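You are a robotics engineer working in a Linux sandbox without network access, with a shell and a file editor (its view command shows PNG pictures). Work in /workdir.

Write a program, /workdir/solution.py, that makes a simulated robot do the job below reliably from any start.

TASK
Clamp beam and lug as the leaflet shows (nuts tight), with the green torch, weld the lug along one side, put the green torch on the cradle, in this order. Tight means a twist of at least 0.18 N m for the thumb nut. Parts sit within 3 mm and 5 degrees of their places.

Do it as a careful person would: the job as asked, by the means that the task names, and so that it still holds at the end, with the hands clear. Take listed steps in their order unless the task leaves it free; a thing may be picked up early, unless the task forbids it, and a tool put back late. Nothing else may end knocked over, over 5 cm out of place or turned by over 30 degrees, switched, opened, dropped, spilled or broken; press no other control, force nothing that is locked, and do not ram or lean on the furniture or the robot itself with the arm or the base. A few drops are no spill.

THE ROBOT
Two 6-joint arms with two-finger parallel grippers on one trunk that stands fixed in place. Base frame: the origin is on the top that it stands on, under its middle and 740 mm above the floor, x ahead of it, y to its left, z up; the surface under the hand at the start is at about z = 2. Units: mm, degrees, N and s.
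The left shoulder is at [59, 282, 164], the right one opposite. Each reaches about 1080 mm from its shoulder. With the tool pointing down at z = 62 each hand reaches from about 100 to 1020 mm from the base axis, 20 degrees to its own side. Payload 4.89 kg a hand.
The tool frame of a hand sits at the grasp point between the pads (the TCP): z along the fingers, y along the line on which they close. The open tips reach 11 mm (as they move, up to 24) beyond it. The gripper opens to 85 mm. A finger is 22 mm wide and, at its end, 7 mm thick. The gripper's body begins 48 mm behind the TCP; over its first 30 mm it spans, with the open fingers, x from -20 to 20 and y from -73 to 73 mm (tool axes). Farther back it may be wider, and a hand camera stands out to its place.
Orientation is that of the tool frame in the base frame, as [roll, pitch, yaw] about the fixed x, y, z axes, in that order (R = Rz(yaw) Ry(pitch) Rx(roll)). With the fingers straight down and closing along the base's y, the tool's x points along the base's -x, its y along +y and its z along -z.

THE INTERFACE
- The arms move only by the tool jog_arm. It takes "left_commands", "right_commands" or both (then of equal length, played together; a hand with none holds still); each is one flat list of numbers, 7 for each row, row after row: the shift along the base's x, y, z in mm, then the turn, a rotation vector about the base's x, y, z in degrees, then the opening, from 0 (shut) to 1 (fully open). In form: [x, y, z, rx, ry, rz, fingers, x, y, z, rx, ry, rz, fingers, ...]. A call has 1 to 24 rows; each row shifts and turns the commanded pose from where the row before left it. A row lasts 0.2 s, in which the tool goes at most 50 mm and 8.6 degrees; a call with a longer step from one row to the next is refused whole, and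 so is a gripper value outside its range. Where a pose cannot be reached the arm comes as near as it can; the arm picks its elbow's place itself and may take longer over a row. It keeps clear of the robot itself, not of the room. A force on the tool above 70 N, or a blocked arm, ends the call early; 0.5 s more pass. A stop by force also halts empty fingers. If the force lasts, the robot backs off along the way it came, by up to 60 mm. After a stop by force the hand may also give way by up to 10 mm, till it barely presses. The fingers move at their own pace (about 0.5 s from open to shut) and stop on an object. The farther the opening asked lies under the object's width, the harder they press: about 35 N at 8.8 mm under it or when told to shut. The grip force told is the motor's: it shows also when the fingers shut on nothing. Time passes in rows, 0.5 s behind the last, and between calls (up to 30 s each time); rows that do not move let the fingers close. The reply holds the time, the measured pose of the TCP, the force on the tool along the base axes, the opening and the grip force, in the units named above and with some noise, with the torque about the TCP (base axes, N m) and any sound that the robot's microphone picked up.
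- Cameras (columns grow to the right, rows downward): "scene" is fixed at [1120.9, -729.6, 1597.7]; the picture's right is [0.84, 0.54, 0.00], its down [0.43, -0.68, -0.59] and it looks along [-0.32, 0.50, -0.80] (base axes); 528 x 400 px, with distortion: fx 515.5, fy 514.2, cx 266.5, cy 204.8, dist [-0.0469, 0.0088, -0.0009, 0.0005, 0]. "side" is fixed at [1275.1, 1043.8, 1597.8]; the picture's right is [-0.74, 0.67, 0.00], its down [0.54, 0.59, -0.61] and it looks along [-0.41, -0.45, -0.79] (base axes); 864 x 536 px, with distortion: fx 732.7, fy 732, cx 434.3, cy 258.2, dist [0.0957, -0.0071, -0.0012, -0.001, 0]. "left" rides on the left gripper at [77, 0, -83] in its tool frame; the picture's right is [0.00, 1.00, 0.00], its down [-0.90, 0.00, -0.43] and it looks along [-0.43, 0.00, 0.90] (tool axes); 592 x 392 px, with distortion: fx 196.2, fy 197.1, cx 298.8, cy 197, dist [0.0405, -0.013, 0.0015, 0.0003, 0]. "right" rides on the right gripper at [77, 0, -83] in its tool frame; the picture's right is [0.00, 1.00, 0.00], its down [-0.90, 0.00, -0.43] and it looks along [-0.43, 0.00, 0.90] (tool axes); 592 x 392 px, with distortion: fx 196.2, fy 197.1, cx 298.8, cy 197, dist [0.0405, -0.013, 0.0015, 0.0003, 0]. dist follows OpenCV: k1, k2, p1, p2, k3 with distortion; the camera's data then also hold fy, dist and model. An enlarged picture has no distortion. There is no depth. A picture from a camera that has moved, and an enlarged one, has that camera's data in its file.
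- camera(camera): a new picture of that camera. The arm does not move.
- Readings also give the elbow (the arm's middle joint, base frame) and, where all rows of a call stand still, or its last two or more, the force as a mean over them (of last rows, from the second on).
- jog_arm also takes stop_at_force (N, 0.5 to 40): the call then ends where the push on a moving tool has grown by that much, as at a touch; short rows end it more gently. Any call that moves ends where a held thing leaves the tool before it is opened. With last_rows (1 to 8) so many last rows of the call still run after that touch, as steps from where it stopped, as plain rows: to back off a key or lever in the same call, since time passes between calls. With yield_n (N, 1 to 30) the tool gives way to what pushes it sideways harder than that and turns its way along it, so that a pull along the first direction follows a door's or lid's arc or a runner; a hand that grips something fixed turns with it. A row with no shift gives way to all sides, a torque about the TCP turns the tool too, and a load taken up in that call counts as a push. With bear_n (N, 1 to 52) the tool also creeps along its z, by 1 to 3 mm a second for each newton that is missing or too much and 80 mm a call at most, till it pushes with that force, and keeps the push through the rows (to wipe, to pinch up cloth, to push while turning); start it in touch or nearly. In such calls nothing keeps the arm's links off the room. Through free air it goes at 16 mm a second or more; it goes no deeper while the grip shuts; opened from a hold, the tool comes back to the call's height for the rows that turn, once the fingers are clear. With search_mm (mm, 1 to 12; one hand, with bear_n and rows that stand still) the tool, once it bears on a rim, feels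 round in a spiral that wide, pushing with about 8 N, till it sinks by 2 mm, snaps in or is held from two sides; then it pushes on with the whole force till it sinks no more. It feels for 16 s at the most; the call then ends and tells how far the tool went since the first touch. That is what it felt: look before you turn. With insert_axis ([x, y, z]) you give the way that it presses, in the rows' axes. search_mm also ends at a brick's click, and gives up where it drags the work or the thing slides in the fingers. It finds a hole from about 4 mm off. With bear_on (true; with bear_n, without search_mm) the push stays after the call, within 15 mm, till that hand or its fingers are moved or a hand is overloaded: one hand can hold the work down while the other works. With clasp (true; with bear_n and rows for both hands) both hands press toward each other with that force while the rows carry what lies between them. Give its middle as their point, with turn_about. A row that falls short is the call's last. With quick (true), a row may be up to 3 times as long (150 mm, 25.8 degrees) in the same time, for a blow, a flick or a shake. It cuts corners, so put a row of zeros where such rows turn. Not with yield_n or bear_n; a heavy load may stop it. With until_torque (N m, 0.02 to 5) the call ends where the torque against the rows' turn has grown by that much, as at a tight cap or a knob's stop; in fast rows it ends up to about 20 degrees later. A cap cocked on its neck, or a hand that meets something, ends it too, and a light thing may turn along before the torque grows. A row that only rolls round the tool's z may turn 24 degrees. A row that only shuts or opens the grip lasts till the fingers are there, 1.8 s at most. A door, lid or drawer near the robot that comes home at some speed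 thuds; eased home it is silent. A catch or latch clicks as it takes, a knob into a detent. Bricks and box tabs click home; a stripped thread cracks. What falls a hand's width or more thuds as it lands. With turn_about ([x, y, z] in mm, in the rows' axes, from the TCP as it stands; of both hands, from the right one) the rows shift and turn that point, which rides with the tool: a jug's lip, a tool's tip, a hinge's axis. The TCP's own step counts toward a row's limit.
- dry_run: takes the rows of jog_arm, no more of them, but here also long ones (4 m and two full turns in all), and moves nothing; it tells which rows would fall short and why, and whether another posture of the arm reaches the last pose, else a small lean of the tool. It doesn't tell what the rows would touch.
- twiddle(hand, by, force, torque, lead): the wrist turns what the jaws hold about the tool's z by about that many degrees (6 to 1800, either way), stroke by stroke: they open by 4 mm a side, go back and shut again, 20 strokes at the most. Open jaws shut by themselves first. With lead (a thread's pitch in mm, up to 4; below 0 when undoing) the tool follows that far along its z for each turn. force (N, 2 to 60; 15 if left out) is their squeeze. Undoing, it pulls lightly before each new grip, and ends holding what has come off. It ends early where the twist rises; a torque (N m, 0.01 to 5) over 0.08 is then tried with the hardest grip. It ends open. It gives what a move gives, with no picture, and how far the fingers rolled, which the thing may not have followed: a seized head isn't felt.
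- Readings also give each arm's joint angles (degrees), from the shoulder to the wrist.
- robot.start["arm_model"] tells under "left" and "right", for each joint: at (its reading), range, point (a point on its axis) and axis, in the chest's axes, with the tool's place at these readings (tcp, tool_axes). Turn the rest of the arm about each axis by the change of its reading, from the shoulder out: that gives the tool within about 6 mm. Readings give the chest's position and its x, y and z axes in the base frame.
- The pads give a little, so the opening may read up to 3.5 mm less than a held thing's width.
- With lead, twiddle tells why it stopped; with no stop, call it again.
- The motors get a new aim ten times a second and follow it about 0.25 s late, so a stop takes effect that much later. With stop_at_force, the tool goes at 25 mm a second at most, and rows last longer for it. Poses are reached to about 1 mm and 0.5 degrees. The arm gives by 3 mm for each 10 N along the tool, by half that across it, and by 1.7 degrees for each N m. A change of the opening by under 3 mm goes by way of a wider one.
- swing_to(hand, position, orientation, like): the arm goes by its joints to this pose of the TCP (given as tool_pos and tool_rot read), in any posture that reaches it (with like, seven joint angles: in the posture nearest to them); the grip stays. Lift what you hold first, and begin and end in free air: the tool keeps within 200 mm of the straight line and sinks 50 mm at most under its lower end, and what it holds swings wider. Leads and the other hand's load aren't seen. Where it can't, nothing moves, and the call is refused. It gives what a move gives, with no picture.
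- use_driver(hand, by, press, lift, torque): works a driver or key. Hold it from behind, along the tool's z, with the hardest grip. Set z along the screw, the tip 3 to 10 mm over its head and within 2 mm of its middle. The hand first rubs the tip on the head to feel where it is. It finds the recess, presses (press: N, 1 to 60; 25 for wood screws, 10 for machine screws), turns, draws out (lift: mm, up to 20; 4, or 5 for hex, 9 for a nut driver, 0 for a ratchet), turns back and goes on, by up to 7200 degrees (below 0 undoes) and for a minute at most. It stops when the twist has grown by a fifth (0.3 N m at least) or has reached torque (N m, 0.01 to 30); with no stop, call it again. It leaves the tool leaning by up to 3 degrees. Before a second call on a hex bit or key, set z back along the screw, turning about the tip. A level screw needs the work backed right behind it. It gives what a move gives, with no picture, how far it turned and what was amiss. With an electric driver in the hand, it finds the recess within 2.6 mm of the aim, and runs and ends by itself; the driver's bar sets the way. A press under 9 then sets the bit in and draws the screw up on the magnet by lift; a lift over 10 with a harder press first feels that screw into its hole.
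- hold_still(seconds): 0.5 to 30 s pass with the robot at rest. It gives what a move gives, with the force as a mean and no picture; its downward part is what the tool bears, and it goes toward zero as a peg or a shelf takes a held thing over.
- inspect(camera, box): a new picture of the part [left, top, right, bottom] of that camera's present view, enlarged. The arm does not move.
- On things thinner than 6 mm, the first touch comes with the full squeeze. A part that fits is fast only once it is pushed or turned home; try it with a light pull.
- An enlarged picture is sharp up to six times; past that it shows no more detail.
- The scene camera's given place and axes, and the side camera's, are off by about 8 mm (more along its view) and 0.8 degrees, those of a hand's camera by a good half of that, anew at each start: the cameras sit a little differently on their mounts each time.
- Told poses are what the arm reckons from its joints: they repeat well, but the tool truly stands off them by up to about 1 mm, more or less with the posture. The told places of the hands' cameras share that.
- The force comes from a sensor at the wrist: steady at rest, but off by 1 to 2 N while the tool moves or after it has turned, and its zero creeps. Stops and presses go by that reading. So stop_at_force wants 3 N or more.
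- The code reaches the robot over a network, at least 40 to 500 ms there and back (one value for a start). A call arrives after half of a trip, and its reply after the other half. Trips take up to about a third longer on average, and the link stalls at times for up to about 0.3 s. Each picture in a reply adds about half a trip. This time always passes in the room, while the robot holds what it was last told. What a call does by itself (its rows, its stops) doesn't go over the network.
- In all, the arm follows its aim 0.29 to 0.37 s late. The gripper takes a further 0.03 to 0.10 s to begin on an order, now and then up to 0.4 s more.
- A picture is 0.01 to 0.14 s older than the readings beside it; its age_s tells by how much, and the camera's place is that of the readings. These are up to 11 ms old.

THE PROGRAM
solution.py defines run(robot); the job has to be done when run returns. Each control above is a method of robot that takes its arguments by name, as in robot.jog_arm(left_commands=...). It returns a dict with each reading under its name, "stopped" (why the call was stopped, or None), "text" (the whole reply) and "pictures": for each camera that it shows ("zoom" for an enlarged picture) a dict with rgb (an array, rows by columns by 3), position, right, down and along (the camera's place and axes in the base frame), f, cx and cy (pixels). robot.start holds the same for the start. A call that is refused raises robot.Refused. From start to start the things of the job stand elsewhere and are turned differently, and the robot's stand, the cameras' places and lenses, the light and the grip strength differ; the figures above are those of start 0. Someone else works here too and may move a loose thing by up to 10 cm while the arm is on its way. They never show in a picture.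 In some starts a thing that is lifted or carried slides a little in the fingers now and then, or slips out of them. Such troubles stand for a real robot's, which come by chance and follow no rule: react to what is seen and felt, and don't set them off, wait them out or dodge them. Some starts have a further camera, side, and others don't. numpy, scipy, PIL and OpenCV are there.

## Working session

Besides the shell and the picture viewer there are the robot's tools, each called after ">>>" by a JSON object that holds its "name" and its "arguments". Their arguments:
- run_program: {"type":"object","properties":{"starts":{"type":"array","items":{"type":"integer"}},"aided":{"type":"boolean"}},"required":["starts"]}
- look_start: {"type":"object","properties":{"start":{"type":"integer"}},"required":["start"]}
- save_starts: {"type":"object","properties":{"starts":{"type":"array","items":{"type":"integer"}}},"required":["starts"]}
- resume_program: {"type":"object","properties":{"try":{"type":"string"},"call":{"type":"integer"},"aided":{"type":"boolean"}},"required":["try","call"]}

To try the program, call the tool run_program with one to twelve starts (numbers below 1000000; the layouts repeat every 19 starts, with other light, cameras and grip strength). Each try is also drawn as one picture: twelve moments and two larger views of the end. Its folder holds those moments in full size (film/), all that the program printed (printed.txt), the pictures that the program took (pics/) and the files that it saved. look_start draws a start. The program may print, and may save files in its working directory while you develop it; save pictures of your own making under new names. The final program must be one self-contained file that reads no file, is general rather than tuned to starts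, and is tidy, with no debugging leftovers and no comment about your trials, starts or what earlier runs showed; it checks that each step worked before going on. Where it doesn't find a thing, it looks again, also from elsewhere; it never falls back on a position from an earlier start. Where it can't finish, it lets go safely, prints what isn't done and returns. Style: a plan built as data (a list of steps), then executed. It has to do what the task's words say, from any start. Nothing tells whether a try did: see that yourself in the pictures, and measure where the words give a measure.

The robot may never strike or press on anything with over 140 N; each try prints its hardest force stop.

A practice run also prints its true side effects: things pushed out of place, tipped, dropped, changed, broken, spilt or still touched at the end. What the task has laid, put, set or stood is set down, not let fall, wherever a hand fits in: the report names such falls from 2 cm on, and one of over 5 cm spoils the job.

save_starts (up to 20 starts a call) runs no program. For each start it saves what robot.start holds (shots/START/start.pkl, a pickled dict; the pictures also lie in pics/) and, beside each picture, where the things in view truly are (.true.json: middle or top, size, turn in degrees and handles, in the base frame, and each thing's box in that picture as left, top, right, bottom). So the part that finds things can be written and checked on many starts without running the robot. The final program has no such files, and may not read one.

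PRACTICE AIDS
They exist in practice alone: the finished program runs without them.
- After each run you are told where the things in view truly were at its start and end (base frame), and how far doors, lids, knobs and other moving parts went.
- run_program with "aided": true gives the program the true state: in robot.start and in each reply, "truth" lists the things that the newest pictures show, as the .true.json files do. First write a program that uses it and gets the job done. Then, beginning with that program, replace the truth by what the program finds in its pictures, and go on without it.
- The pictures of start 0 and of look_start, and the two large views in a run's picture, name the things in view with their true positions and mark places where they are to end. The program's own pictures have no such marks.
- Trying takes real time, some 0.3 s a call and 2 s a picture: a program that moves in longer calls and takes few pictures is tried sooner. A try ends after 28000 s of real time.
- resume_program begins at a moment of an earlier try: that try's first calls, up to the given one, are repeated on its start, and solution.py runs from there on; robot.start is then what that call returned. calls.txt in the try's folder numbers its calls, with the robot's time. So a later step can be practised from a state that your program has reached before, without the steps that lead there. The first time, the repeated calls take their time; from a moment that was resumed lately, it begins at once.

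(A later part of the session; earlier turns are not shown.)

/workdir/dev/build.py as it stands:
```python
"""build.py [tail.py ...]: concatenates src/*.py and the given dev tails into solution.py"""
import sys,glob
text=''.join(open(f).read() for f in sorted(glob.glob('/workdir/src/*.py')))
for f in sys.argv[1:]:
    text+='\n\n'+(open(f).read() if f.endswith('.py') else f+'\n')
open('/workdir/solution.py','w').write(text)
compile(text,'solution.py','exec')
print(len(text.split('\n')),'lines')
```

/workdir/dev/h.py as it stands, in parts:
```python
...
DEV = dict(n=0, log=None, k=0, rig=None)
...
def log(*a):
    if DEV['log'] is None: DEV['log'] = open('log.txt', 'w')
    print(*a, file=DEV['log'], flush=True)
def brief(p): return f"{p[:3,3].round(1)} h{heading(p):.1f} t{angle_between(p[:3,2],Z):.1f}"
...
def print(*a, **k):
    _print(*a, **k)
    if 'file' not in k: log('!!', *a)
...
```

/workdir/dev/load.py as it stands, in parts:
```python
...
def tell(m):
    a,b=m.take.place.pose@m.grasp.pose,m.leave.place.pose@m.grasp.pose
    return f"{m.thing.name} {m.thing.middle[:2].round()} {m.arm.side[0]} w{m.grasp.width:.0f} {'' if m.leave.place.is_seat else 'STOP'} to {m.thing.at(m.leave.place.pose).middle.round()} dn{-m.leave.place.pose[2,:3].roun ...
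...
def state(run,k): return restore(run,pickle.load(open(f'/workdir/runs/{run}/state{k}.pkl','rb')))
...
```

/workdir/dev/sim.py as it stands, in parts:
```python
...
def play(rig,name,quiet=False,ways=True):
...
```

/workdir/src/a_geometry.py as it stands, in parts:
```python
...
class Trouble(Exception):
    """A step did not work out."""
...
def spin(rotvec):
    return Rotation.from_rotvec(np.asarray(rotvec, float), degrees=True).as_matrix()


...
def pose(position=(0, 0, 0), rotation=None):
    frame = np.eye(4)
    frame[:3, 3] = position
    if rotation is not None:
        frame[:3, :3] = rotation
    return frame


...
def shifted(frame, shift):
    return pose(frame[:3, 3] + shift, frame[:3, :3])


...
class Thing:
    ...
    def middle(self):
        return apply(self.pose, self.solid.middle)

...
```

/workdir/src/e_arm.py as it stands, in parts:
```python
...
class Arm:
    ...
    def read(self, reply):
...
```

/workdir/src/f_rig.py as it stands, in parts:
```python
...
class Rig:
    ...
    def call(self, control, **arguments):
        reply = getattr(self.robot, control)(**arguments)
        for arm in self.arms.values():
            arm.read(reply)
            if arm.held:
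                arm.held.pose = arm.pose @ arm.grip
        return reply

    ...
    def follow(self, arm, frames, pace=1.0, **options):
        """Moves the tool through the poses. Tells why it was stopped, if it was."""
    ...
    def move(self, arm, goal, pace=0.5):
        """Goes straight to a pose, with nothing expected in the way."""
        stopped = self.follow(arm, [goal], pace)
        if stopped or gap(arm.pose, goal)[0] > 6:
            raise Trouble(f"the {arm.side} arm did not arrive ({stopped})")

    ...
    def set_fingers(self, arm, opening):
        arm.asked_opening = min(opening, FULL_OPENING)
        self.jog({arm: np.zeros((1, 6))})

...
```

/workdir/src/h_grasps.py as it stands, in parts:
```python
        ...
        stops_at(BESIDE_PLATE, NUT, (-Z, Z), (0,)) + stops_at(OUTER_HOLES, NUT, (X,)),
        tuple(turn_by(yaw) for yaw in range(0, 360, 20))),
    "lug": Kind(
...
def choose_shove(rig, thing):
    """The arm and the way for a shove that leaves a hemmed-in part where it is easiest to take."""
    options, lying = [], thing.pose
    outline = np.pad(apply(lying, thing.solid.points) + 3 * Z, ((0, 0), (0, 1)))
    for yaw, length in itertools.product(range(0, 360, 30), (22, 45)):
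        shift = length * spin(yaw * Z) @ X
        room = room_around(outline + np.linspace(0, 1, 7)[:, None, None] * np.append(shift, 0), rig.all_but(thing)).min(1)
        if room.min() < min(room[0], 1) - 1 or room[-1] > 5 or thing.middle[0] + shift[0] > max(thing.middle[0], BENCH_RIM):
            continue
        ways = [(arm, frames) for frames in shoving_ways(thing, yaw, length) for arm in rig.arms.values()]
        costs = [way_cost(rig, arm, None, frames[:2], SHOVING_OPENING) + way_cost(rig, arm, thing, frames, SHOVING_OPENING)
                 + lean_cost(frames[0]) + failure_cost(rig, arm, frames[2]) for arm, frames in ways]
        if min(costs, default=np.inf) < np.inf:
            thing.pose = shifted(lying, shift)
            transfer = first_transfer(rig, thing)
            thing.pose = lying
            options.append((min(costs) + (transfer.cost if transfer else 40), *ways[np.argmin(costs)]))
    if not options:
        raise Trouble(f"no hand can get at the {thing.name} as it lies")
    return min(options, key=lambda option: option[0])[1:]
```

```bash
cd /workdir && sed -i 's/range(0, 360, 30), (22, 45))/range(0, 360, 30), (12, 22, 45))/' src/h_grasps.py && cat > /tmp/t1.py <<'E'
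exec(open('/workdir/dev/sim.py').read().split("if __name__")[0])
_ft=first_transfer
def first_transfer(rig,thing):
    m=_ft(rig,thing); print('   ',thing.middle.round(),m and tell(m)); return m
print(*play(state('014_start55',7),'nut')[1],sep='\n')
E
time python /tmp/t1.py
```

```text
    [463. 499.   8.] None
    [475. 499.   8.] None
    [457. 510.   8.] nut [457. 510.] l w29 STOP to [660.  30.   9.] dn[-0. -0. -1.] cost 12.2 (7.1 0.1) lean 15 15
    [451. 499.   8.] None
    [457. 489.   8.] None
    [469. 489.   8.] nut [469. 489.] l w29 STOP to [660. 285.   9.] dn[-0.  0. -1.] cost 14.2 (6.1 3.1) lean 45 45
    [473. 493.   8.] nut [473. 493.] l w29 STOP to [660. 285.   9.] dn[-0.  0. -1.] cost 14.7 (6.7 3.1) lean 45 45
    [482. 488.   8.] nut [482. 488.] l w29 STOP to [660. 370.   9.] dn[-0. -0. -1.] cost 11.2 (4.6 1.5) lean 35 35
    [457. 510.   8.] nut [457. 510.] l w29 STOP to [660.  30.   9.] dn[-0. -0. -1.] cost 12.2 (7.1 0.1) lean 15 15
    [660.  30.   9.] nut [660.  30.] l w29  to [490. 320. 156.] dn[-0. -0. -1.] cost 0.5 (0.5 0.0) lean 0 0
SHOVE left [-6. 10.  0.] lean 60 room [34.  3. 40.] 96s
nut [457. 510.] l w29 STOP to [660.  30.   9.] dn[-0. -0. -1.] cost 12.2 (7.1 0.1) lean 15 15 5s 3 3 2
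nut [660.  30.] l w29  to [490. 320. 156.] dn[-0. -0. -1.] cost 0.5 (0.5 0.0) lean 0 0 1s 2 3 2
real	1m39.760s
user	1m43.275s
sys	0m0.196s
```

```bash
cd /workdir && sed -i 's/tuple(turn_by(yaw) for yaw in range(0, 360, 20))/tuple(turn_by(yaw) for yaw in range(0, 360, 10))/' src/h_grasps.py && cat >> dev/h.py <<'E'
DROPS = {}
_take = take
def take(rig, arm, thing, grasp, stance):
    _take(rig, arm, thing, grasp, stance)
    rng = DEV.setdefault('rng', np.random.default_rng(int(abs(rig.finders['scene'].told[:3, 3]).sum() * 10)))
    if rng.uniform() < DROPS.pop(thing.name, 0):
        goal = shifted(arm.pose, rng.normal(size=3) * [7, 7, 0] - 10 * Z) @ pose(rotation=spin(rng.normal(size=3) * 7))
        rig.move(arm, goal, 0.2)
        log(f' DROP {thing.name} from {brief(thing.pose)}')
        held, arm.held = arm.held, None
        rig.set_fingers(arm, arm.opening + 14); rig.call('hold_still', seconds=1); rig.follow(arm, [shifted(arm.pose, 25 * Z)], 0.2); rig.set_fingers(arm, 0)
        raise Trouble(f'TEST DROP {thing.name}')
E
python dev/build.py dev/h.py "ATTEMPTS=5; DROPS=dict(beam=0.8,shoe=0.3,strap=0.3,nut=0.8,lug=1,torch=1)"
```

```text
2104 lines
```

>>> {"name": "run_program", "arguments": {"starts": [36,74,65,64,57,58,59,60,61,62]}}

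```text
start 36: the program ran to its end; ended at 743 s after 500 calls; force stops 0; side effects: lw card was pushed out of place; picture: runs/015_start36/film.png
truly, at the start (base frame, mm): beam shoe middle [723.0, -21.0, 30.0], turned 178.0 degrees; forked strap middle [693.0, -148.0, 24.0], turned -104.0 degrees; beam shoe middle [610.0, -84.0, 61.0], turned 90.0 degrees; forked strap middle [389.0, -153.0, 24.0], turned 69.0 degrees; narrow beam middle [684.0, 197.0, 40.0], turned 110.0 degrees; lifting lug middle [390.0, 460.0, 49.0], turned 90.0 degrees; thumb nut middle [659.0, 354.0, 9.0], turned 34.0 degrees; thumb nut middle [462.0, 500.0, 9.0], turned 179.0 degrees; green torch middle [553.0, 532.0, 63.0], turned 115.0 degrees; cradle top [553.0, 532.0, 69.0], turned 115.0 degrees; green torch trigger middle [551.0, 552.0, 85.0], slid to -0.0 (shut 0.0, open 5.0); leaflet middle [189.0, -130.0, 133.0], turned 96.0 degrees
truly, at the end (base frame, mm): beam shoe middle [490.0, 306.0, 89.0], turned 90.0 degrees; forked strap middle [490.0, 279.0, 151.0], turned 90.0 degrees; beam shoe middle [490.0, 94.0, 89.0], turned -90.0 degrees; forked strap middle [490.0, 121.0, 151.0], turned -90.0 degrees; narrow beam middle [490.0, 200.0, 92.0], turned 90.0 degrees; lifting lug middle [390.0, 460.0, 49.0], turned 90.0 degrees; thumb nut middle [688.0, 293.0, 9.0], turned 35.0 degrees; thumb nut middle [462.0, 500.0, 9.0], turned 179.0 degrees; green torch middle [553.0, 532.0, 63.0], turned 115.0 degrees; cradle top [553.0, 532.0, 69.0], turned 115.0 degrees; weld card middle [274.0, 281.0, 84.0], turned 99.0 degrees; leaflet middle [189.0, -130.0, 133.0], turned 96.0 degrees
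truly, parts that move: green torch trigger slides from 0 (shut) to 5 (open) mm: -0 at the start, -0 to -0 on the way, -0 at the end; bench welder switch turns from 0 (shut) to 90 (open) degrees: 90 at the start, 90 to 90 on the way, 90 at the end
lay the beam into the shoes: TEST DROP beam
screw the first nut tight: TEST DROP nut
screw the first nut tight: the nut is not where it was
screw the first nut tight: the left arm did not arrive (stopped in row 14 (left hand): the arm was blocked (upper arm on something outside); the commanded pose is now the measured one)
screw the first nut tight: the left arm did not arrive (stopped in row 22 (left hand): the arm was blocked (upper arm on something outside); the commanded pose is now the measured one)
screw the first nut tight: the left arm did not arrive (stopped in row 14 (left hand): the arm was blocked (upper arm on something outside); the commanded pose is now the measured one)
Not done: screw the first nut tight; screw the second nut tight; set the lug into the forks; weld the lug along one side; put the torch on its cradle; leave the card and the leaflet where they stood

start 74: the program ran to its end; ended at 878 s after 630 calls; force stops 0; side effects: none; picture: runs/015_start74/film.png
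truly, at the start (base frame, mm): beam shoe middle [723.0, -21.0, 30.0], turned 178.0 degrees; forked strap middle [693.0, -148.0, 24.0], turned -104.0 degrees; beam shoe middle [610.0, -84.0, 61.0], turned 90.0 degrees; forked strap middle [389.0, -153.0, 24.0], turned 69.0 degrees; narrow beam middle [684.0, 197.0, 40.0], turned 110.0 degrees; lifting lug middle [390.0, 460.0, 49.0], turned 90.0 degrees; thumb nut middle [659.0, 354.0, 9.0], turned 34.0 degrees; thumb nut middle [462.0, 500.0, 9.0], turned 179.0 degrees; green torch middle [553.0, 532.0, 63.0], turned 115.0 degrees; cradle top [553.0, 532.0, 69.0], turned 115.0 degrees; weld card middle [191.0, 280.0, 84.0], turned 90.0 degrees; leaflet middle [189.0, -130.0, 133.0], turned 96.0 degrees; green torch trigger middle [551.0, 552.0, 85.0], slid to -0.0 (shut 0.0, open 5.0)
truly, at the end (base frame, mm): beam shoe middle [490.0, 94.0, 89.0], turned -90.0 degrees; forked strap middle [490.0, 279.0, 151.0], turned 90.0 degrees; beam shoe middle [490.0, 306.0, 89.0], turned 90.0 degrees; forked strap middle [490.0, 121.0, 151.0], turned -90.0 degrees; narrow beam middle [490.0, 200.0, 92.0], turned 90.0 degrees; lifting lug middle [390.0, 460.0, 49.0], turned 90.0 degrees; thumb nut middle [418.0, 48.0, 52.0], turned 87.0 degrees; thumb nut middle [462.0, 500.0, 9.0], turned 179.0 degrees; green torch middle [553.0, 532.0, 63.0], turned 115.0 degrees; cradle top [553.0, 532.0, 69.0], turned 115.0 degrees; leaflet middle [189.0, -130.0, 133.0], turned 96.0 degrees; weld card middle [220.0, 288.0, 84.0], turned 85.0 degrees
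truly, parts that move: green torch trigger slides from 0 (shut) to 5 (open) mm: -0 at the start, -0 to -0 on the way, -0 at the end; bench welder switch turns from 0 (shut) to 90 (open) degrees: 90 at the start, 90 to 90 on the way, 90 at the end
stand the first shoe in its ringed holes: TEST DROP shoe
stand the second shoe in its ringed holes: the shoe is not where it was
lay the beam into the shoes: TEST DROP beam
put the first strap on its stud: TEST DROP strap
put the first strap on its stud: the strap slipped out of the fingers
screw the first nut tight: TEST DROP nut
screw the first nut tight: the nut is not where it was put
screw the first nut tight: no hand can get at the nut as it lies
screw the first nut tight: no hand can get at the nut as it lies
screw the first nut tight: no hand can get at the nut as it lies
Not done: screw the first nut tight; screw the second nut tight; set the lug into the forks; weld the lug along one side; put the torch on its cradle; leave the card and the leaflet where they stood

start 65: the program ran to its end; ended at 1992 s after 963 calls; force stops 0; side effects: lw card was pushed out of place; picture: runs/015_start65/film.png
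truly, at the start (base frame, mm): beam shoe middle [683.0, -189.0, 30.0], turned 75.0 degrees; forked strap middle [564.0, -200.0, 23.0], turned -126.0 degrees; beam shoe middle [628.0, 98.0, 30.0], turned -83.0 degrees; forked strap middle [302.0, 342.0, 24.0], turned -23.0 degrees; narrow beam middle [660.0, 259.0, 40.0], turned 103.0 degrees; lifting lug middle [390.0, 510.0, 49.0], turned 90.0 degrees; thumb nut middle [677.0, 416.0, 9.0], turned 48.0 degrees; thumb nut middle [701.0, 526.0, 9.0], turned -162.0 degrees; green torch middle [553.0, 582.0, 63.0], turned 115.0 degrees; cradle top [553.0, 582.0, 69.0], turned 115.0 degrees; leaflet middle [215.0, -102.0, 133.0], turned 91.0 degrees; green torch trigger middle [551.0, 602.0, 85.0], slid to -0.0 (shut 0.0, open 5.0)
truly, at the end (base frame, mm): beam shoe middle [490.0, 144.0, 89.0], turned -91.0 degrees; forked strap middle [489.0, 329.0, 151.0], turned 89.0 degrees; beam shoe middle [490.0, 356.0, 89.0], turned 89.0 degrees; forked strap middle [491.0, 170.0, 151.0], turned -91.0 degrees; narrow beam middle [489.0, 251.0, 92.0], turned 90.0 degrees; lifting lug middle [293.0, 797.0, 3.0], turned 171.0 degrees; thumb nut middle [490.0, 370.0, 149.0], turned 129.0 degrees; thumb nut middle [489.0, 130.0, 149.0], turned -126.0 degrees; green torch middle [553.0, 582.0, 63.0], turned 115.0 degrees; cradle top [553.0, 582.0, 69.0], turned 115.0 degrees; weld card middle [272.0, 351.0, 84.0], turned 102.0 degrees; leaflet middle [215.0, -102.0, 133.0], turned 91.0 degrees
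truly, parts that move: green torch trigger slides from 0 (shut) to 5 (open) mm: -0 at the start, -0 to -0 on the way, -0 at the end
lay the beam into the shoes: TEST DROP beam
screw the first nut tight: TEST DROP nut
set the lug into the forks: TEST DROP lug
set the lug into the forks: the lug does not come to lie so that it can be fitted
set the lug into the forks: the lug does not come to lie so that it can be fitted
set the lug into the forks: the lug does not come to lie so that it can be fitted
set the lug into the forks: no hand can get at the lug as it lies
Not done: set the lug into the forks; weld the lug along one side; put the torch on its cradle; leave the card and the leaflet where they stood

start 64: the program ran to its end; ended at 1092 s after 546 calls; force stops 0; side effects: none; picture: runs/015_start64/film.png
truly, at the start (base frame, mm): beam shoe middle [397.0, -168.0, 30.0], turned -76.0 degrees; forked strap middle [356.0, 257.0, 24.0], turned -88.0 degrees; beam shoe middle [610.0, -84.0, 61.0], turned 90.0 degrees; forked strap middle [470.0, -94.0, 47.0], turned 90.0 degrees; narrow beam middle [663.0, 68.0, 40.0], turned 86.0 degrees; lifting lug middle [390.0, 460.0, 49.0], turned 90.0 degrees; thumb nut middle [459.0, 480.0, 9.0], turned 17.0 degrees; thumb nut middle [642.0, 347.0, 9.0], turned 116.0 degrees; green torch middle [553.0, 533.0, 63.0], turned 115.0 degrees; cradle top [553.0, 533.0, 69.0], turned 115.0 degrees; green torch trigger middle [551.0, 552.0, 85.0], slid to -0.0 (shut 0.0, open 5.0); leaflet middle [180.0, -118.0, 133.0], turned 92.0 degrees; weld card middle [191.0, 280.0, 84.0], turned 90.0 degrees
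truly, at the end (base frame, mm): beam shoe middle [490.0, 306.0, 89.0], turned 90.0 degrees; forked strap middle [490.0, 121.0, 151.0], turned -90.0 degrees; beam shoe middle [490.0, 94.0, 89.0], turned -91.0 degrees; forked strap middle [490.0, 279.0, 151.0], turned 90.0 degrees; narrow beam middle [490.0, 201.0, 92.0], turned 90.0 degrees; lifting lug middle [390.0, 460.0, 49.0], turned 90.0 degrees; thumb nut middle [490.0, 80.0, 149.0], turned 120.0 degrees; thumb nut middle [418.0, 48.0, 52.0], turned 4.0 degrees; green torch middle [553.0, 533.0, 63.0], turned 115.0 degrees; cradle top [553.0, 533.0, 69.0], turned 115.0 degrees; weld card middle [216.0, 283.0, 84.0], turned 88.0 degrees; leaflet middle [180.0, -118.0, 133.0], turned 92.0 degrees
truly, parts that move: green torch trigger slides from 0 (shut) to 5 (open) mm: -0 at the start, -0 to -0 on the way, -0 at the end; bench welder switch turns from 0 (shut) to 90 (open) degrees: 90 at the start, 90 to 90 on the way, 90 at the end
stand the second shoe in its ringed holes: the shoe slipped out of the fingers
put the second strap on its stud: the strap slipped out of the fingers
put the second strap on its stud: the strap slipped out of the fingers
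screw the first nut tight: TEST DROP nut
screw the second nut tight: the nut is not where it was put
screw the second nut tight: no hand can get at the nut as it lies
screw the second nut tight: no hand can get at the nut as it lies
screw the second nut tight: no hand can get at the nut as it lies
screw the second nut tight: no hand can get at the nut as it lies
Not done: screw the second nut tight; set the lug into the forks; weld the lug along one side; put the torch on its cradle; leave the card and the leaflet where they stood

start 57: the program ran to its end; ended at 1007 s after 597 calls; force stops 0; side effects: none; picture: runs/015_start57/film.png
truly, at the start (base frame, mm): beam shoe middle [377.0, 31.0, 30.0], turned -69.0 degrees; forked strap middle [589.0, -181.0, 30.0], turned 104.0 degrees; beam shoe middle [649.0, 154.0, 30.0], turned -83.0 degrees; forked strap middle [667.0, -41.0, 30.0], turned 172.0 degrees; narrow beam middle [673.0, 254.0, 40.0], turned 107.0 degrees; lifting lug middle [390.0, 510.0, 49.0], turned 90.0 degrees; thumb nut middle [655.0, 498.0, 9.0], turned -53.0 degrees; thumb nut middle [572.0, 469.0, 9.0], turned 76.0 degrees; green torch middle [553.0, 582.0, 63.0], turned 115.0 degrees; cradle top [553.0, 582.0, 69.0], turned 115.0 degrees; leaflet middle [214.0, -113.0, 133.0], turned 87.0 degrees; green torch trigger middle [551.0, 602.0, 85.0], slid to -0.0 (shut 0.0, open 5.0)
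truly, at the end (base frame, mm): beam shoe middle [490.0, 356.0, 89.0], turned 89.0 degrees; forked strap middle [489.0, 330.0, 151.0], turned 89.0 degrees; beam shoe middle [490.0, 144.0, 89.0], turned -91.0 degrees; forked strap middle [490.0, 170.0, 151.0], turned -90.0 degrees; narrow beam middle [490.0, 250.0, 92.0], turned 90.0 degrees; lifting lug middle [393.0, 519.0, 49.0], turned 90.0 degrees; thumb nut middle [489.0, 130.0, 149.0], turned -19.0 degrees; thumb nut middle [490.0, 370.0, 149.0], turned 87.0 degrees; green torch middle [553.0, 582.0, 63.0], turned 115.0 degrees; cradle top [553.0, 582.0, 69.0], turned 115.0 degrees; leaflet middle [214.0, -113.0, 133.0], turned 87.0 degrees; weld card middle [240.0, 340.0, 84.0], turned 100.0 degrees
truly, parts that move: green torch trigger slides from 0 (shut) to 5 (open) mm: -0 at the start, -0 to -0 on the way, -0 at the end; bench welder switch turns from 0 (shut) to 90 (open) degrees: 90 at the start, 90 to 90 on the way, 90 at the end
stand the first shoe in its ringed holes: TEST DROP shoe
lay the beam into the shoes: TEST DROP beam
lay the beam into the shoes: the beam slipped out of the fingers
lay the beam into the shoes: the beam is not where it was
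put the second strap on its stud: the strap slipped out of the fingers
set the lug into the forks: the lug slipped out of the fingers
set the lug into the forks: no hand can get at the lug as it lies
set the lug into the forks: no hand can get at the lug as it lies
set the lug into the forks: no hand can get at the lug as it lies
set the lug into the forks: no hand can get at the lug as it lies
Not done: set the lug into the forks; weld the lug along one side; put the torch on its cradle; leave the card and the leaflet where they stood

start 58: the program ran to its end; ended at 971 s after 504 calls; force stops 0; side effects: none; picture: runs/015_start58/film.png
truly, at the start (base frame, mm): beam shoe middle [596.0, -191.0, 59.0], turned 103.0 degrees; forked strap middle [474.0, -102.0, 47.0], turned -83.0 degrees; beam shoe middle [675.0, -179.0, 54.0], turned -176.0 degrees; forked strap middle [376.0, 45.0, 24.0], turned -29.0 degrees; narrow beam middle [644.0, 142.0, 40.0], turned 108.0 degrees; lifting lug middle [390.0, 510.0, 49.0], turned 90.0 degrees; thumb nut middle [683.0, 303.0, 9.0], turned -129.0 degrees; thumb nut middle [707.0, 404.0, 9.0], turned 6.0 degrees; green torch middle [553.0, 582.0, 63.0], turned 115.0 degrees; cradle top [553.0, 582.0, 69.0], turned 115.0 degrees; weld card middle [191.0, 330.0, 84.0], turned 90.0 degrees; leaflet middle [173.0, -66.0, 133.0], turned 85.0 degrees
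truly, at the end (base frame, mm): beam shoe middle [490.0, 144.0, 89.0], turned -90.0 degrees; forked strap middle [490.0, 329.0, 151.0], turned 90.0 degrees; beam shoe middle [490.0, 356.0, 89.0], turned 90.0 degrees; forked strap middle [490.0, 171.0, 151.0], turned -90.0 degrees; narrow beam middle [489.0, 250.0, 92.0], turned 90.0 degrees; lifting lug middle [390.0, 510.0, 49.0], turned 90.0 degrees; thumb nut middle [710.0, 238.0, 9.0], turned -179.0 degrees; thumb nut middle [490.0, 130.0, 149.0], turned 41.0 degrees; green torch middle [553.0, 582.0, 63.0], turned 115.0 degrees; cradle top [553.0, 582.0, 69.0], turned 115.0 degrees; weld card middle [220.0, 334.0, 84.0], turned 97.0 degrees; leaflet middle [173.0, -66.0, 133.0], turned 85.0 degrees
truly, parts that move: green torch trigger slides from 0 (shut) to 5 (open) mm: -0 at the start, -0 to -0 on the way, -0 at the end; bench welder switch turns from 0 (shut) to 90 (open) degrees: 90 at the start, 90 to 90 on the way, 90 at the end
stand the first shoe in its ringed holes: TEST DROP shoe
put the first strap on its stud: TEST DROP strap
screw the first nut tight: TEST DROP nut
screw the second nut tight: no hand can get at the nut as it lies
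screw the second nut tight: no hand can get at the nut as it lies
screw the second nut tight: no hand can get at the nut as it lies
screw the second nut tight: no hand can get at the nut as it lies
screw the second nut tight: no hand can get at the nut as it lies
Not done: screw the second nut tight; set the lug into the forks; weld the lug along one side; put the torch on its cradle; leave the card and the leaflet where they stood

start 59: the program ran to its end; ended at 1228 s after 647 calls; force stops 0; side effects: none; picture: runs/015_start59/film.png
truly, at the start (base frame, mm): beam shoe middle [619.0, -331.0, 30.0], turned -148.0 degrees; forked strap middle [365.0, 12.0, 24.0], turned -88.0 degrees; beam shoe middle [409.0, -149.0, 59.0], turned 39.0 degrees; forked strap middle [652.0, -63.0, 24.0], turned -12.0 degrees; narrow beam middle [632.0, 192.0, 40.0], turned 90.0 degrees; lifting lug middle [390.0, 410.0, 49.0], turned 90.0 degrees; thumb nut middle [711.0, 336.0, 9.0], turned 136.0 degrees; thumb nut middle [650.0, 351.0, 9.0], turned -50.0 degrees; green torch middle [553.0, 482.0, 63.0], turned 115.0 degrees; cradle top [553.0, 482.0, 69.0], turned 115.0 degrees; weld card middle [191.0, 230.0, 84.0], turned 90.0 degrees; leaflet middle [187.0, -142.0, 133.0], turned 90.0 degrees; bench welder switch middle [296.0, 682.0, 188.0], turned to 90.0 degrees (shut 0.0, open 90.0)
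truly, at the end (base frame, mm): beam shoe middle [490.0, 256.0, 89.0], turned 89.0 degrees; forked strap middle [490.0, 71.0, 151.0], turned -91.0 degrees; beam shoe middle [490.0, 44.0, 89.0], turned -91.0 degrees; forked strap middle [490.0, 229.0, 151.0], turned 90.0 degrees; narrow beam middle [490.0, 150.0, 92.0], turned 90.0 degrees; lifting lug middle [390.0, 443.0, 49.0], turned 90.0 degrees; thumb nut middle [490.0, 30.0, 149.0], turned 172.0 degrees; thumb nut middle [490.0, 270.0, 149.0], turned 78.0 degrees; green torch middle [553.0, 482.0, 63.0], turned 115.0 degrees; cradle top [553.0, 482.0, 69.0], turned 115.0 degrees; leaflet middle [187.0, -142.0, 133.0], turned 90.0 degrees; weld card middle [202.0, 233.0, 84.0], turned 86.0 degrees
truly, parts that move: bench welder switch turns from 0 (shut) to 90 (open) degrees: 90 at the start, 90 to 90 on the way, 90 at the end; green torch trigger slides from 0 (shut) to 5 (open) mm: -0 at the start, -0 to -0 on the way, -0 at the end
screw the first nut tight: TEST DROP nut
screw the first nut tight: the fingers missed the nut
screw the second nut tight: the fingers missed the nut
screw the second nut tight: the nut is not where it was
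set the lug into the forks: the lug slipped out of the fingers
set the lug into the forks: the left arm did not arrive (stopped in row 1 (left hand): the held thing left the tool; the commanded pose is now the measured one)
set the lug into the forks: no hand can get at the lug as it lies
set the lug into the forks: no hand can get at the lug as it lies
set the lug into the forks: no hand can get at the lug as it lies
Not done: set the lug into the forks; weld the lug along one side; put the torch on its cradle; leave the card and the leaflet where they stood

start 60: the program ran to its end; ended at 640 s after 319 calls; force stops 0; side effects: lw beam on the floor; picture: runs/015_start60/film.png
truly, at the start (base frame, mm): beam shoe middle [610.0, -119.0, 61.0], turned 90.0 degrees; forked strap middle [395.0, -105.0, 24.0], turned -113.0 degrees; beam shoe middle [614.0, 105.0, 33.0], turned -160.0 degrees; forked strap middle [539.0, -123.0, 47.0], turned -92.0 degrees; narrow beam middle [669.0, 273.0, 40.0], turned -107.0 degrees; lifting lug middle [390.0, 510.0, 49.0], turned 90.0 degrees; thumb nut middle [695.0, 109.0, 9.0], turned 125.0 degrees; thumb nut middle [554.0, 479.0, 9.0], turned 109.0 degrees; green torch middle [553.0, 582.0, 63.0], turned 115.0 degrees; cradle top [553.0, 582.0, 69.0], turned 115.0 degrees; weld card middle [191.0, 330.0, 84.0], turned 90.0 degrees; leaflet middle [197.0, -92.0, 133.0], turned 101.0 degrees
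truly, at the end (base frame, mm): beam shoe middle [490.0, 356.0, 89.0], turned 90.0 degrees; forked strap middle [395.0, -105.0, 24.0], turned -113.0 degrees; beam shoe middle [490.0, 144.0, 89.0], turned -90.0 degrees; forked strap middle [539.0, -123.0, 47.0], turned -92.0 degrees; narrow beam middle [764.0, 322.0, -717.0], turned -37.0 degrees; lifting lug middle [390.0, 510.0, 49.0], turned 90.0 degrees; thumb nut middle [695.0, 109.0, 9.0], turned 125.0 degrees; thumb nut middle [554.0, 479.0, 9.0], turned 109.0 degrees; green torch middle [553.0, 582.0, 63.0], turned 115.0 degrees; cradle top [553.0, 582.0, 69.0], turned 115.0 degrees; weld card middle [201.0, 330.0, 84.0], turned 93.0 degrees; leaflet middle [197.0, -92.0, 133.0], turned 101.0 degrees
truly, parts that move: green torch trigger slides from 0 (shut) to 5 (open) mm: -0 at the start, -0 to -0 on the way, -0 at the end
stand the first shoe in its ringed holes: TEST DROP shoe
lay the beam into the shoes: TEST DROP beam
lay the beam into the shoes: no hand can get at the beam as it lies
lay the beam into the shoes: no hand can get at the beam as it lies
lay the beam into the shoes: no hand can get at the beam as it lies
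lay the beam into the shoes: no hand can get at the beam as it lies
Not done: lay the beam into the shoes; put the first strap on its stud; put the second strap on its stud; screw the first nut tight; screw the second nut tight; set the lug into the forks; weld the lug along one side; put the torch on its cradle; leave the card and the leaflet where they stood

start 61: the program ran to its end; ended at 901 s after 447 calls; force stops 0; side effects: none; picture: runs/015_start61/film.png
truly, at the start (base frame, mm): beam shoe middle [659.0, -260.0, 61.0], turned 174.0 degrees; forked strap middle [374.0, -47.0, 24.0], turned -72.0 degrees; beam shoe middle [671.0, -70.0, 60.0], turned -74.0 degrees; forked strap middle [396.0, -198.0, 24.0], turned -148.0 degrees; narrow beam middle [686.0, 89.0, 40.0], turned 97.0 degrees; lifting lug middle [390.0, 410.0, 49.0], turned 90.0 degrees; thumb nut middle [693.0, 439.0, 9.0], turned 23.0 degrees; thumb nut middle [648.0, 283.0, 9.0], turned -74.0 degrees; green torch middle [553.0, 482.0, 63.0], turned 115.0 degrees; cradle top [553.0, 482.0, 69.0], turned 115.0 degrees; weld card middle [191.0, 230.0, 84.0], turned 90.0 degrees; leaflet middle [184.0, -143.0, 133.0], turned 91.0 degrees; bench welder switch middle [296.0, 682.0, 188.0], turned to 90.0 degrees (shut 0.0, open 90.0)
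truly, at the end (base frame, mm): beam shoe middle [490.0, 256.0, 89.0], turned 90.0 degrees; forked strap middle [490.0, 229.0, 151.0], turned 90.0 degrees; beam shoe middle [490.0, 44.0, 89.0], turned -90.0 degrees; forked strap middle [490.0, 71.0, 151.0], turned -90.0 degrees; narrow beam middle [489.0, 150.0, 92.0], turned 90.0 degrees; lifting lug middle [390.0, 410.0, 49.0], turned 90.0 degrees; thumb nut middle [567.0, 2.0, 52.0], turned -123.0 degrees; thumb nut middle [490.0, 30.0, 149.0], turned -30.0 degrees; green torch middle [553.0, 482.0, 63.0], turned 115.0 degrees; cradle top [553.0, 482.0, 69.0], turned 115.0 degrees; leaflet middle [184.0, -143.0, 133.0], turned 91.0 degrees; weld card middle [216.0, 233.0, 84.0], turned 82.0 degrees
truly, parts that move: bench welder switch turns from 0 (shut) to 90 (open) degrees: 90 at the start, 90 to 90 on the way, 90 at the end; green torch trigger slides from 0 (shut) to 5 (open) mm: -0 at the start, -0 to -0 on the way, -0 at the end
lay the beam into the shoes: TEST DROP beam
lay the beam into the shoes: the beam slipped out of the fingers
screw the first nut tight: TEST DROP nut
screw the second nut tight: the nut is not where it was put
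screw the second nut tight: no hand can get at the nut as it lies
screw the second nut tight: no hand can get at the nut as it lies
screw the second nut tight: no hand can get at the nut as it lies
screw the second nut tight: no hand can get at the nut as it lies
Not done: screw the second nut tight; set the lug into the forks; weld the lug along one side; put the torch on its cradle; leave the card and the leaflet where they stood

start 62: the program ran to its end; ended at 1080 s after 595 calls; force stops 0; side effects: lw card was pushed out of place; lw lug is still touched; picture: runs/015_start62/film.png
truly, at the start (base frame, mm): beam shoe middle [681.0, -14.0, 59.0], turned -151.0 degrees; forked strap middle [635.0, -152.0, 33.0], turned -32.0 degrees; beam shoe middle [421.0, 27.0, 30.0], turned -152.0 degrees; forked strap middle [552.0, -32.0, 47.0], turned -23.0 degrees; narrow beam middle [697.0, 254.0, 40.0], turned -96.0 degrees; lifting lug middle [390.0, 510.0, 49.0], turned 90.0 degrees; thumb nut middle [637.0, 446.0, 9.0], turned -50.0 degrees; thumb nut middle [713.0, 578.0, 9.0], turned -36.0 degrees; green torch middle [553.0, 582.0, 63.0], turned 115.0 degrees; cradle top [553.0, 582.0, 69.0], turned 115.0 degrees; weld card middle [191.0, 330.0, 84.0], turned 90.0 degrees; leaflet middle [205.0, -67.0, 133.0], turned 88.0 degrees
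truly, at the end (base frame, mm): beam shoe middle [490.0, 144.0, 89.0], turned -90.0 degrees; forked strap middle [490.0, 170.0, 151.0], turned -90.0 degrees; beam shoe middle [490.0, 356.0, 89.0], turned 90.0 degrees; forked strap middle [491.0, 329.0, 151.0], turned 91.0 degrees; narrow beam middle [489.0, 251.0, 92.0], turned 90.0 degrees; lifting lug middle [324.0, 276.0, 415.0], turned 179.0 degrees; thumb nut middle [490.0, 130.0, 149.0], turned -20.0 degrees; thumb nut middle [490.0, 370.0, 149.0], turned 21.0 degrees; green torch middle [554.0, 583.0, 63.0], turned 115.0 degrees; cradle top [553.0, 582.0, 69.0], turned 115.0 degrees; weld card middle [261.0, 349.0, 84.0], turned 99.0 degrees; leaflet middle [205.0, -67.0, 133.0], turned 88.0 degrees
truly, parts that move: green torch trigger slides from 0 (shut) to 5 (open) mm: -0 at the start, -0 to -0 on the way, -0 at the end; bench welder switch turns from 0 (shut) to 90 (open) degrees: 90 at the start, 90 to 90 on the way, 90 at the end
stand the second shoe in its ringed holes: no clear way for the right arm
lay the beam into the shoes: the beam slipped out of the fingers
set the lug into the forks: the lug slipped out of the fingers
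set the lug into the forks: TEST DROP lug
set the lug into the forks: the lug is not where it was put
set the lug into the forks: no hand can get at the lug as it lies
set the lug into the forks: no hand can get at the lug as it lies
Not done: set the lug into the forks; weld the lug along one side; put the torch on its cradle; leave the card and the leaflet where they stood
```

```bash
cd /workdir; for s in 36 74 64 58 59 61; do echo == $s; sed -n '/STEP 6/,/STEP 8/p' runs/015_start$s/log.txt | grep 'PLAN\|!!\|find nut\|DROP' | grep -v 'Not done\|TEST DROP' | uniq | sed 's/screw the [a-z]* nut tight//' | awk '!s[$0]++' | cut -c1-130; done
```

```text
== 36
 PLAN nut [659. 354.   9.] left w29  to [490.2  80.4 147. ] h-20.1 t0.0 cost 0.5 (0.5 0.0) lean 0 0 16s
 DROP nut from [663.8 329.6  45.5] h14.3 t11.5
 find nut True 10 views [688.8 293.8  -0. ] h28.5 t0.0 0.58/560 1s
 PLAN nut [689. 294.   8.] left w29  to [490.2  80.4 147. ] h-20.1 t0.0 cost 0.5 (0.5 0.0) lean 0 0 12s
!! : the nut is not where it was
 find nut True 10 views [688.8 293.7  16. ] h-35.2 t180.0 0.75/958 0s
 PLAN nut [463. 500.   8.] left w29 STOP to [660.5 370.2   0. ] h9.9 t0.0 cost 12.3 (6.6 0.7) lean 25 25 65s
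!! : the left arm did not arrive (stopped in row 14 (left hand): the arm was blocked (upper arm on something outside); the command
 PLAN nut [463. 500.   8.] left w29 STOP to [660.5 370.2   0. ] h169.9 t0.0 cost 12.8 (7.2 0.7) lean 25 25 56s
!! : the left arm did not arrive (stopped in row 22 (left hand): the arm was blocked (upper arm on something outside); the command
 PLAN nut [463. 500.   8.] left w29 STOP to [660.5 370.2   0. ] h9.9 t0.0 cost 15.6 (9.9 0.7) lean 25 25 66s
== 74
 PLAN nut [659. 354.   8.] left w29  to [490.   80.2 147. ] h-20.0 t0.0 cost 0.5 (0.5 0.0) lean 0 0 10s
 DROP nut from [667.2 350.7  45.6] h5.3 t7.3
 find nut True 10 views [683.7 308.8  17. ] h-144.4 t180.0 0.68/926 4s
 PLAN nut [684. 309.   8.] left w29 STOP to [421.   44.2  56.1] h144.2 t90.0 cost 20.1 (1.2 5.3) lean 25 65 57s
!! : the nut is not where it was put
 find nut True 10 views [535.1 -79.8   0. ] h0.0 t0.0 0.62/83 1s
 PLAN nut SHOVE [462. 500.   8.]
 find nut True 10 views [462.4 500.3  -0. ] h16.7 t0.0 0.75/466 0s
 PLAN nut SHOVE [535. -80.   9.]
!! : no hand can get at the nut as it lies
== 64
 PLAN nut [640. 347.   8.] left w29  to [488.8  80.1 147. ] h-20.0 t0.0 cost 0.5 (0.5 0.0) lean 0 0 15s
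 DROP nut from [638.1 355.4  44.4] h7.8 t10.4
 find nut True 10 views [679.3 375.3  17. ] h178.9 t180.0 0.66/1027 3s
 PLAN nut [458. 479.   9.] left w29 STOP to [318.8  30.1   0. ] h-40.0 t0.0 cost 11.1 (4.6 1.6) lean 35 35 55s
 PLAN nut [318.  30.   7.] right w29  to [488.8  80.1 147. ] h40.0 t0.0 cost 1.7 (1.7 0.0) lean 0 0 46s
 PLAN nut [679. 375.   8.] left w29 STOP to [419.9  44.1  56.1] h15.7 t90.0 cost 20.0 (1.2 5.3) lean 25 65 55s
!! : the nut is not where it was put
 find nut True 10 views [533.7 -81.8   0. ] h0.0 t0.0 0.65/39 1s
 PLAN nut SHOVE [534. -82.   9.]
!! : no hand can get at the nut as it lies
== 58
 PLAN nut [684. 302.   9.] left w29  to [490.4 129.5 147. ] h-20.0 t0.0 cost 0.5 (0.5 0.0) lean 0 0 3s
 DROP nut from [689.6 289.3  45. ] h1.3 t10.3
 find nut True 9 views [534.7 -32.1   0. ] h-2.0 t0.0 0.76/39 1s
 PLAN nut [708. 403.   8.] left w29  to [490.4 129.5 147. ] h-20.0 t0.0 cost 0.5 (0.5 0.0) lean 0 0 13s
 PLAN nut SHOVE [535. -32.   9.]
!! : no hand can get at the nut as it lies
== 59
 PLAN nut [649. 351.   8.] left w29  to [489.5  29.8 147. ] h-29.9 t0.0 cost 0.5 (0.5 0.0) lean 0 0 2s
 DROP nut from [664.5 356.5  46. ] h-7.6 t20.0
 find nut True 10 views [699.4 378.2  17. ] h-133.7 t180.0 0.68/979 4s
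 PLAN nut [709. 336.   9.] left w29  to [489.5  29.8 147. ] h-29.9 t0.0 cost 0.5 (0.5 0.0) lean 0 0 69s
!! : the fingers missed the nut
 find nut True 9 views [635.  356.3  -0. ] h-15.9 t0.0 0.84/604 1s
 PLAN nut [635. 356.   8.] left w29  to [489.5  29.8 147. ] h-29.9 t0.0 cost 0.5 (0.5 0.0) lean 0 0 61s
 PLAN nut [699. 378.   8.] left w29 STOP to [570.5   5.9  56.1] h-97.0 t90.0 cost 20.8 (3.1 3.0) lean 45 45 62s
 find nut True 10 views [699.4 393.9  17. ] h150.8 t180.0 0.67/940 4s
 PLAN nut [699. 394.   8.] left w29 STOP to [570.5   5.9  56.1] h-97.0 t90.0 cost 20.9 (3.1 3.2) lean 45 45 62s
 PLAN nut [568.   3.  56.] left w29 STOP to [658.9 320.1   0. ] h160.1 t0.0 cost 11.1 (4.6 1.6) lean 55 35 10s
!! : the nut is not where it was
 find nut True 10 views [572.1   8.3  48.7] h128.2 t67.0 0.65/630 0s
 PLAN nut [567.   3.  52.] left w29 STOP to [658.9 320.1   0. ] h0.1 t0.0 cost 9.3 (3.6 0.7) lean 42 25 13s
 PLAN nut [659. 320.   9.] left w29  to [489.  269.8 147. ] h0.1 t0.0 cost 0.4 (0.4 0.0) lean 0 0 1s
== 61
 PLAN nut [693. 439.   8.] left w29  to [489.9  30.1 147. ] h-30.0 t0.0 cost 0.5 (0.5 0.0) lean 0 0 2s
 DROP nut from [690.3 426.2  43.2] h21.3 t4.1
 find nut True 10 views [657.1 441.3  17. ] h164.6 t180.0 0.70/924 3s
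 PLAN nut [649. 283.   8.] left w29  to [489.9  30.1 147. ] h-30.0 t0.0 cost 0.5 (0.5 0.0) lean 0 0 61s
 PLAN nut [657. 441.   8.] left w29 STOP to [570.9   6.2  56.1] h-118.5 t90.0 cost 20.9 (3.2 3.0) lean 45 45 63s
!! : the nut is not where it was put
 find nut True 10 views [ 535.2 -131.3   -0. ] h0.0 t0.0 0.63/49 1s
 PLAN nut SHOVE [ 535. -131.    8.]
!! : no hand can get at the nut as it lies
```

```bash
cd /workdir && for s in 65 57 59 62; do echo == $s; sed -n '/STEP 8/,/STEP 99/p' runs/015_start$s/log.txt | grep 'PLAN\|!!\|find lug\|DROP' | grep -v 'Not done\|TEST DROP' | sed 's/set the lug into the forks//' | awk '!s[$0]++' | head -n 14 | cut -c1-130; done
```

```text
== 65
 PLAN lug [389. 510.  48.] left w6  to [489.2 249.5 132. ] h90.0 t0.0 cost 0.9 (0.2 0.8) lean 15 15 1s
 DROP lug from [391.8 513.8  52.1] h-84.4 t6.7
 find lug True 9 views [372.1 777.1   7.9] h-169.0 t91.5 0.83/1037 1s
 PLAN lug SHOVE [380. 737.   7.]
 find lug True 9 views [364.9 777.8   1.2] h-164.4 t90.2 0.85/1117 0s
 PLAN lug SHOVE [376. 738.   1.]
 find lug True 9 views [364.9 777.6   1.3] h-164.3 t90.1 0.85/1120 0s
 find lug True 9 views [359.  790.8   1.3] h-165.6 t90.1 0.86/1106 0s
 PLAN lug SHOVE [369. 751.   1.]
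 find lug True 9 views [351.8 799.5   1.4] h-168.5 t90.1 0.84/1094 0s
 PLAN lug SHOVE [360. 759.   1.]
 find lug True 9 views [347.4 811.8   1. ] h-170.3 t90.1 0.82/1068 0s
 PLAN lug SHOVE [354. 771.   1.]
!! : the lug does not come to lie so that it can be fitted
== 57
 PLAN lug [389. 510.  49.] left w6  to [489.2 250.3 132. ] h-90.1 t0.0 cost 0.7 (0.1 0.6) lean 15 15 0s
!! : the lug slipped out of the fingers
 find lug True 9 views [519.8 558.9  -0.6] h-65.5 t89.5 0.65/392 2s
 PLAN lug SHOVE [557. 576.  -0.]
!! : no hand can get at the lug as it lies
== 59
 PLAN lug [389. 409.  49.] left w6  to [489.2 149.8 132. ] h-89.9 t0.0 cost 0.9 (0.2 0.7) lean 15 15 1s
!! : the lug slipped out of the fingers
!! : the left arm did not arrive (stopped in row 1 (left hand): the held thing left the tool; the commanded pose is now the measur
 find lug True 10 views [515.1 653.3 -11.3] h89.6 t92.6 0.58/1257 24s
 PLAN lug SHOVE [474. 652. -13.]
!! : no hand can get at the lug as it lies
== 62
 PLAN lug [390. 510.  49.] left w6  to [490.5 250.1 132. ] h-90.0 t0.0 cost 0.9 (0.2 0.7) lean 0 0 1s
!! : the lug slipped out of the fingers
 find lug True 9 views [389.6 512.8   7.7] h89.9 t0.3 0.69/1115 0s
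 PLAN lug [389. 513.  49.] left w6  to [490.5 250.1 132. ] h-90.0 t0.0 cost 0.7 (0.0 0.7) lean 0 0 0s
 DROP lug from [375.6 507.8  53.1] h100.2 t6.6
 find lug True 9 views [395.1 481.9  33.3] h106.1 t111.7 0.85/890 9s
 PLAN lug [431. 494.  18.] left w64 STOP to [660.5 209.2   3. ] h0.0 t90.0 cost 23.3 (4.0 2.9) lean 10 30 2s
 PLAN lug [661. 250.   3.] left w64 STOP to [390.3 510.4   8. ] h90.0 t0.0 cost 11.1 (4.0 1.4) lean 45 45 1s
 PLAN lug [390. 510.  49.] left w6  to [490.5 250.1 132. ] h-90.0 t0.0 cost 0.7 (0.0 0.7) lean 0 0 0s
!! : the lug is not where it was put
 find lug True 10 views [307.7 216.2   6.1] h8.3 t90.2 0.58/583 2s
 PLAN lug SHOVE [302. 257.   6.]
!! : no hand can get at the lug as it lies
```

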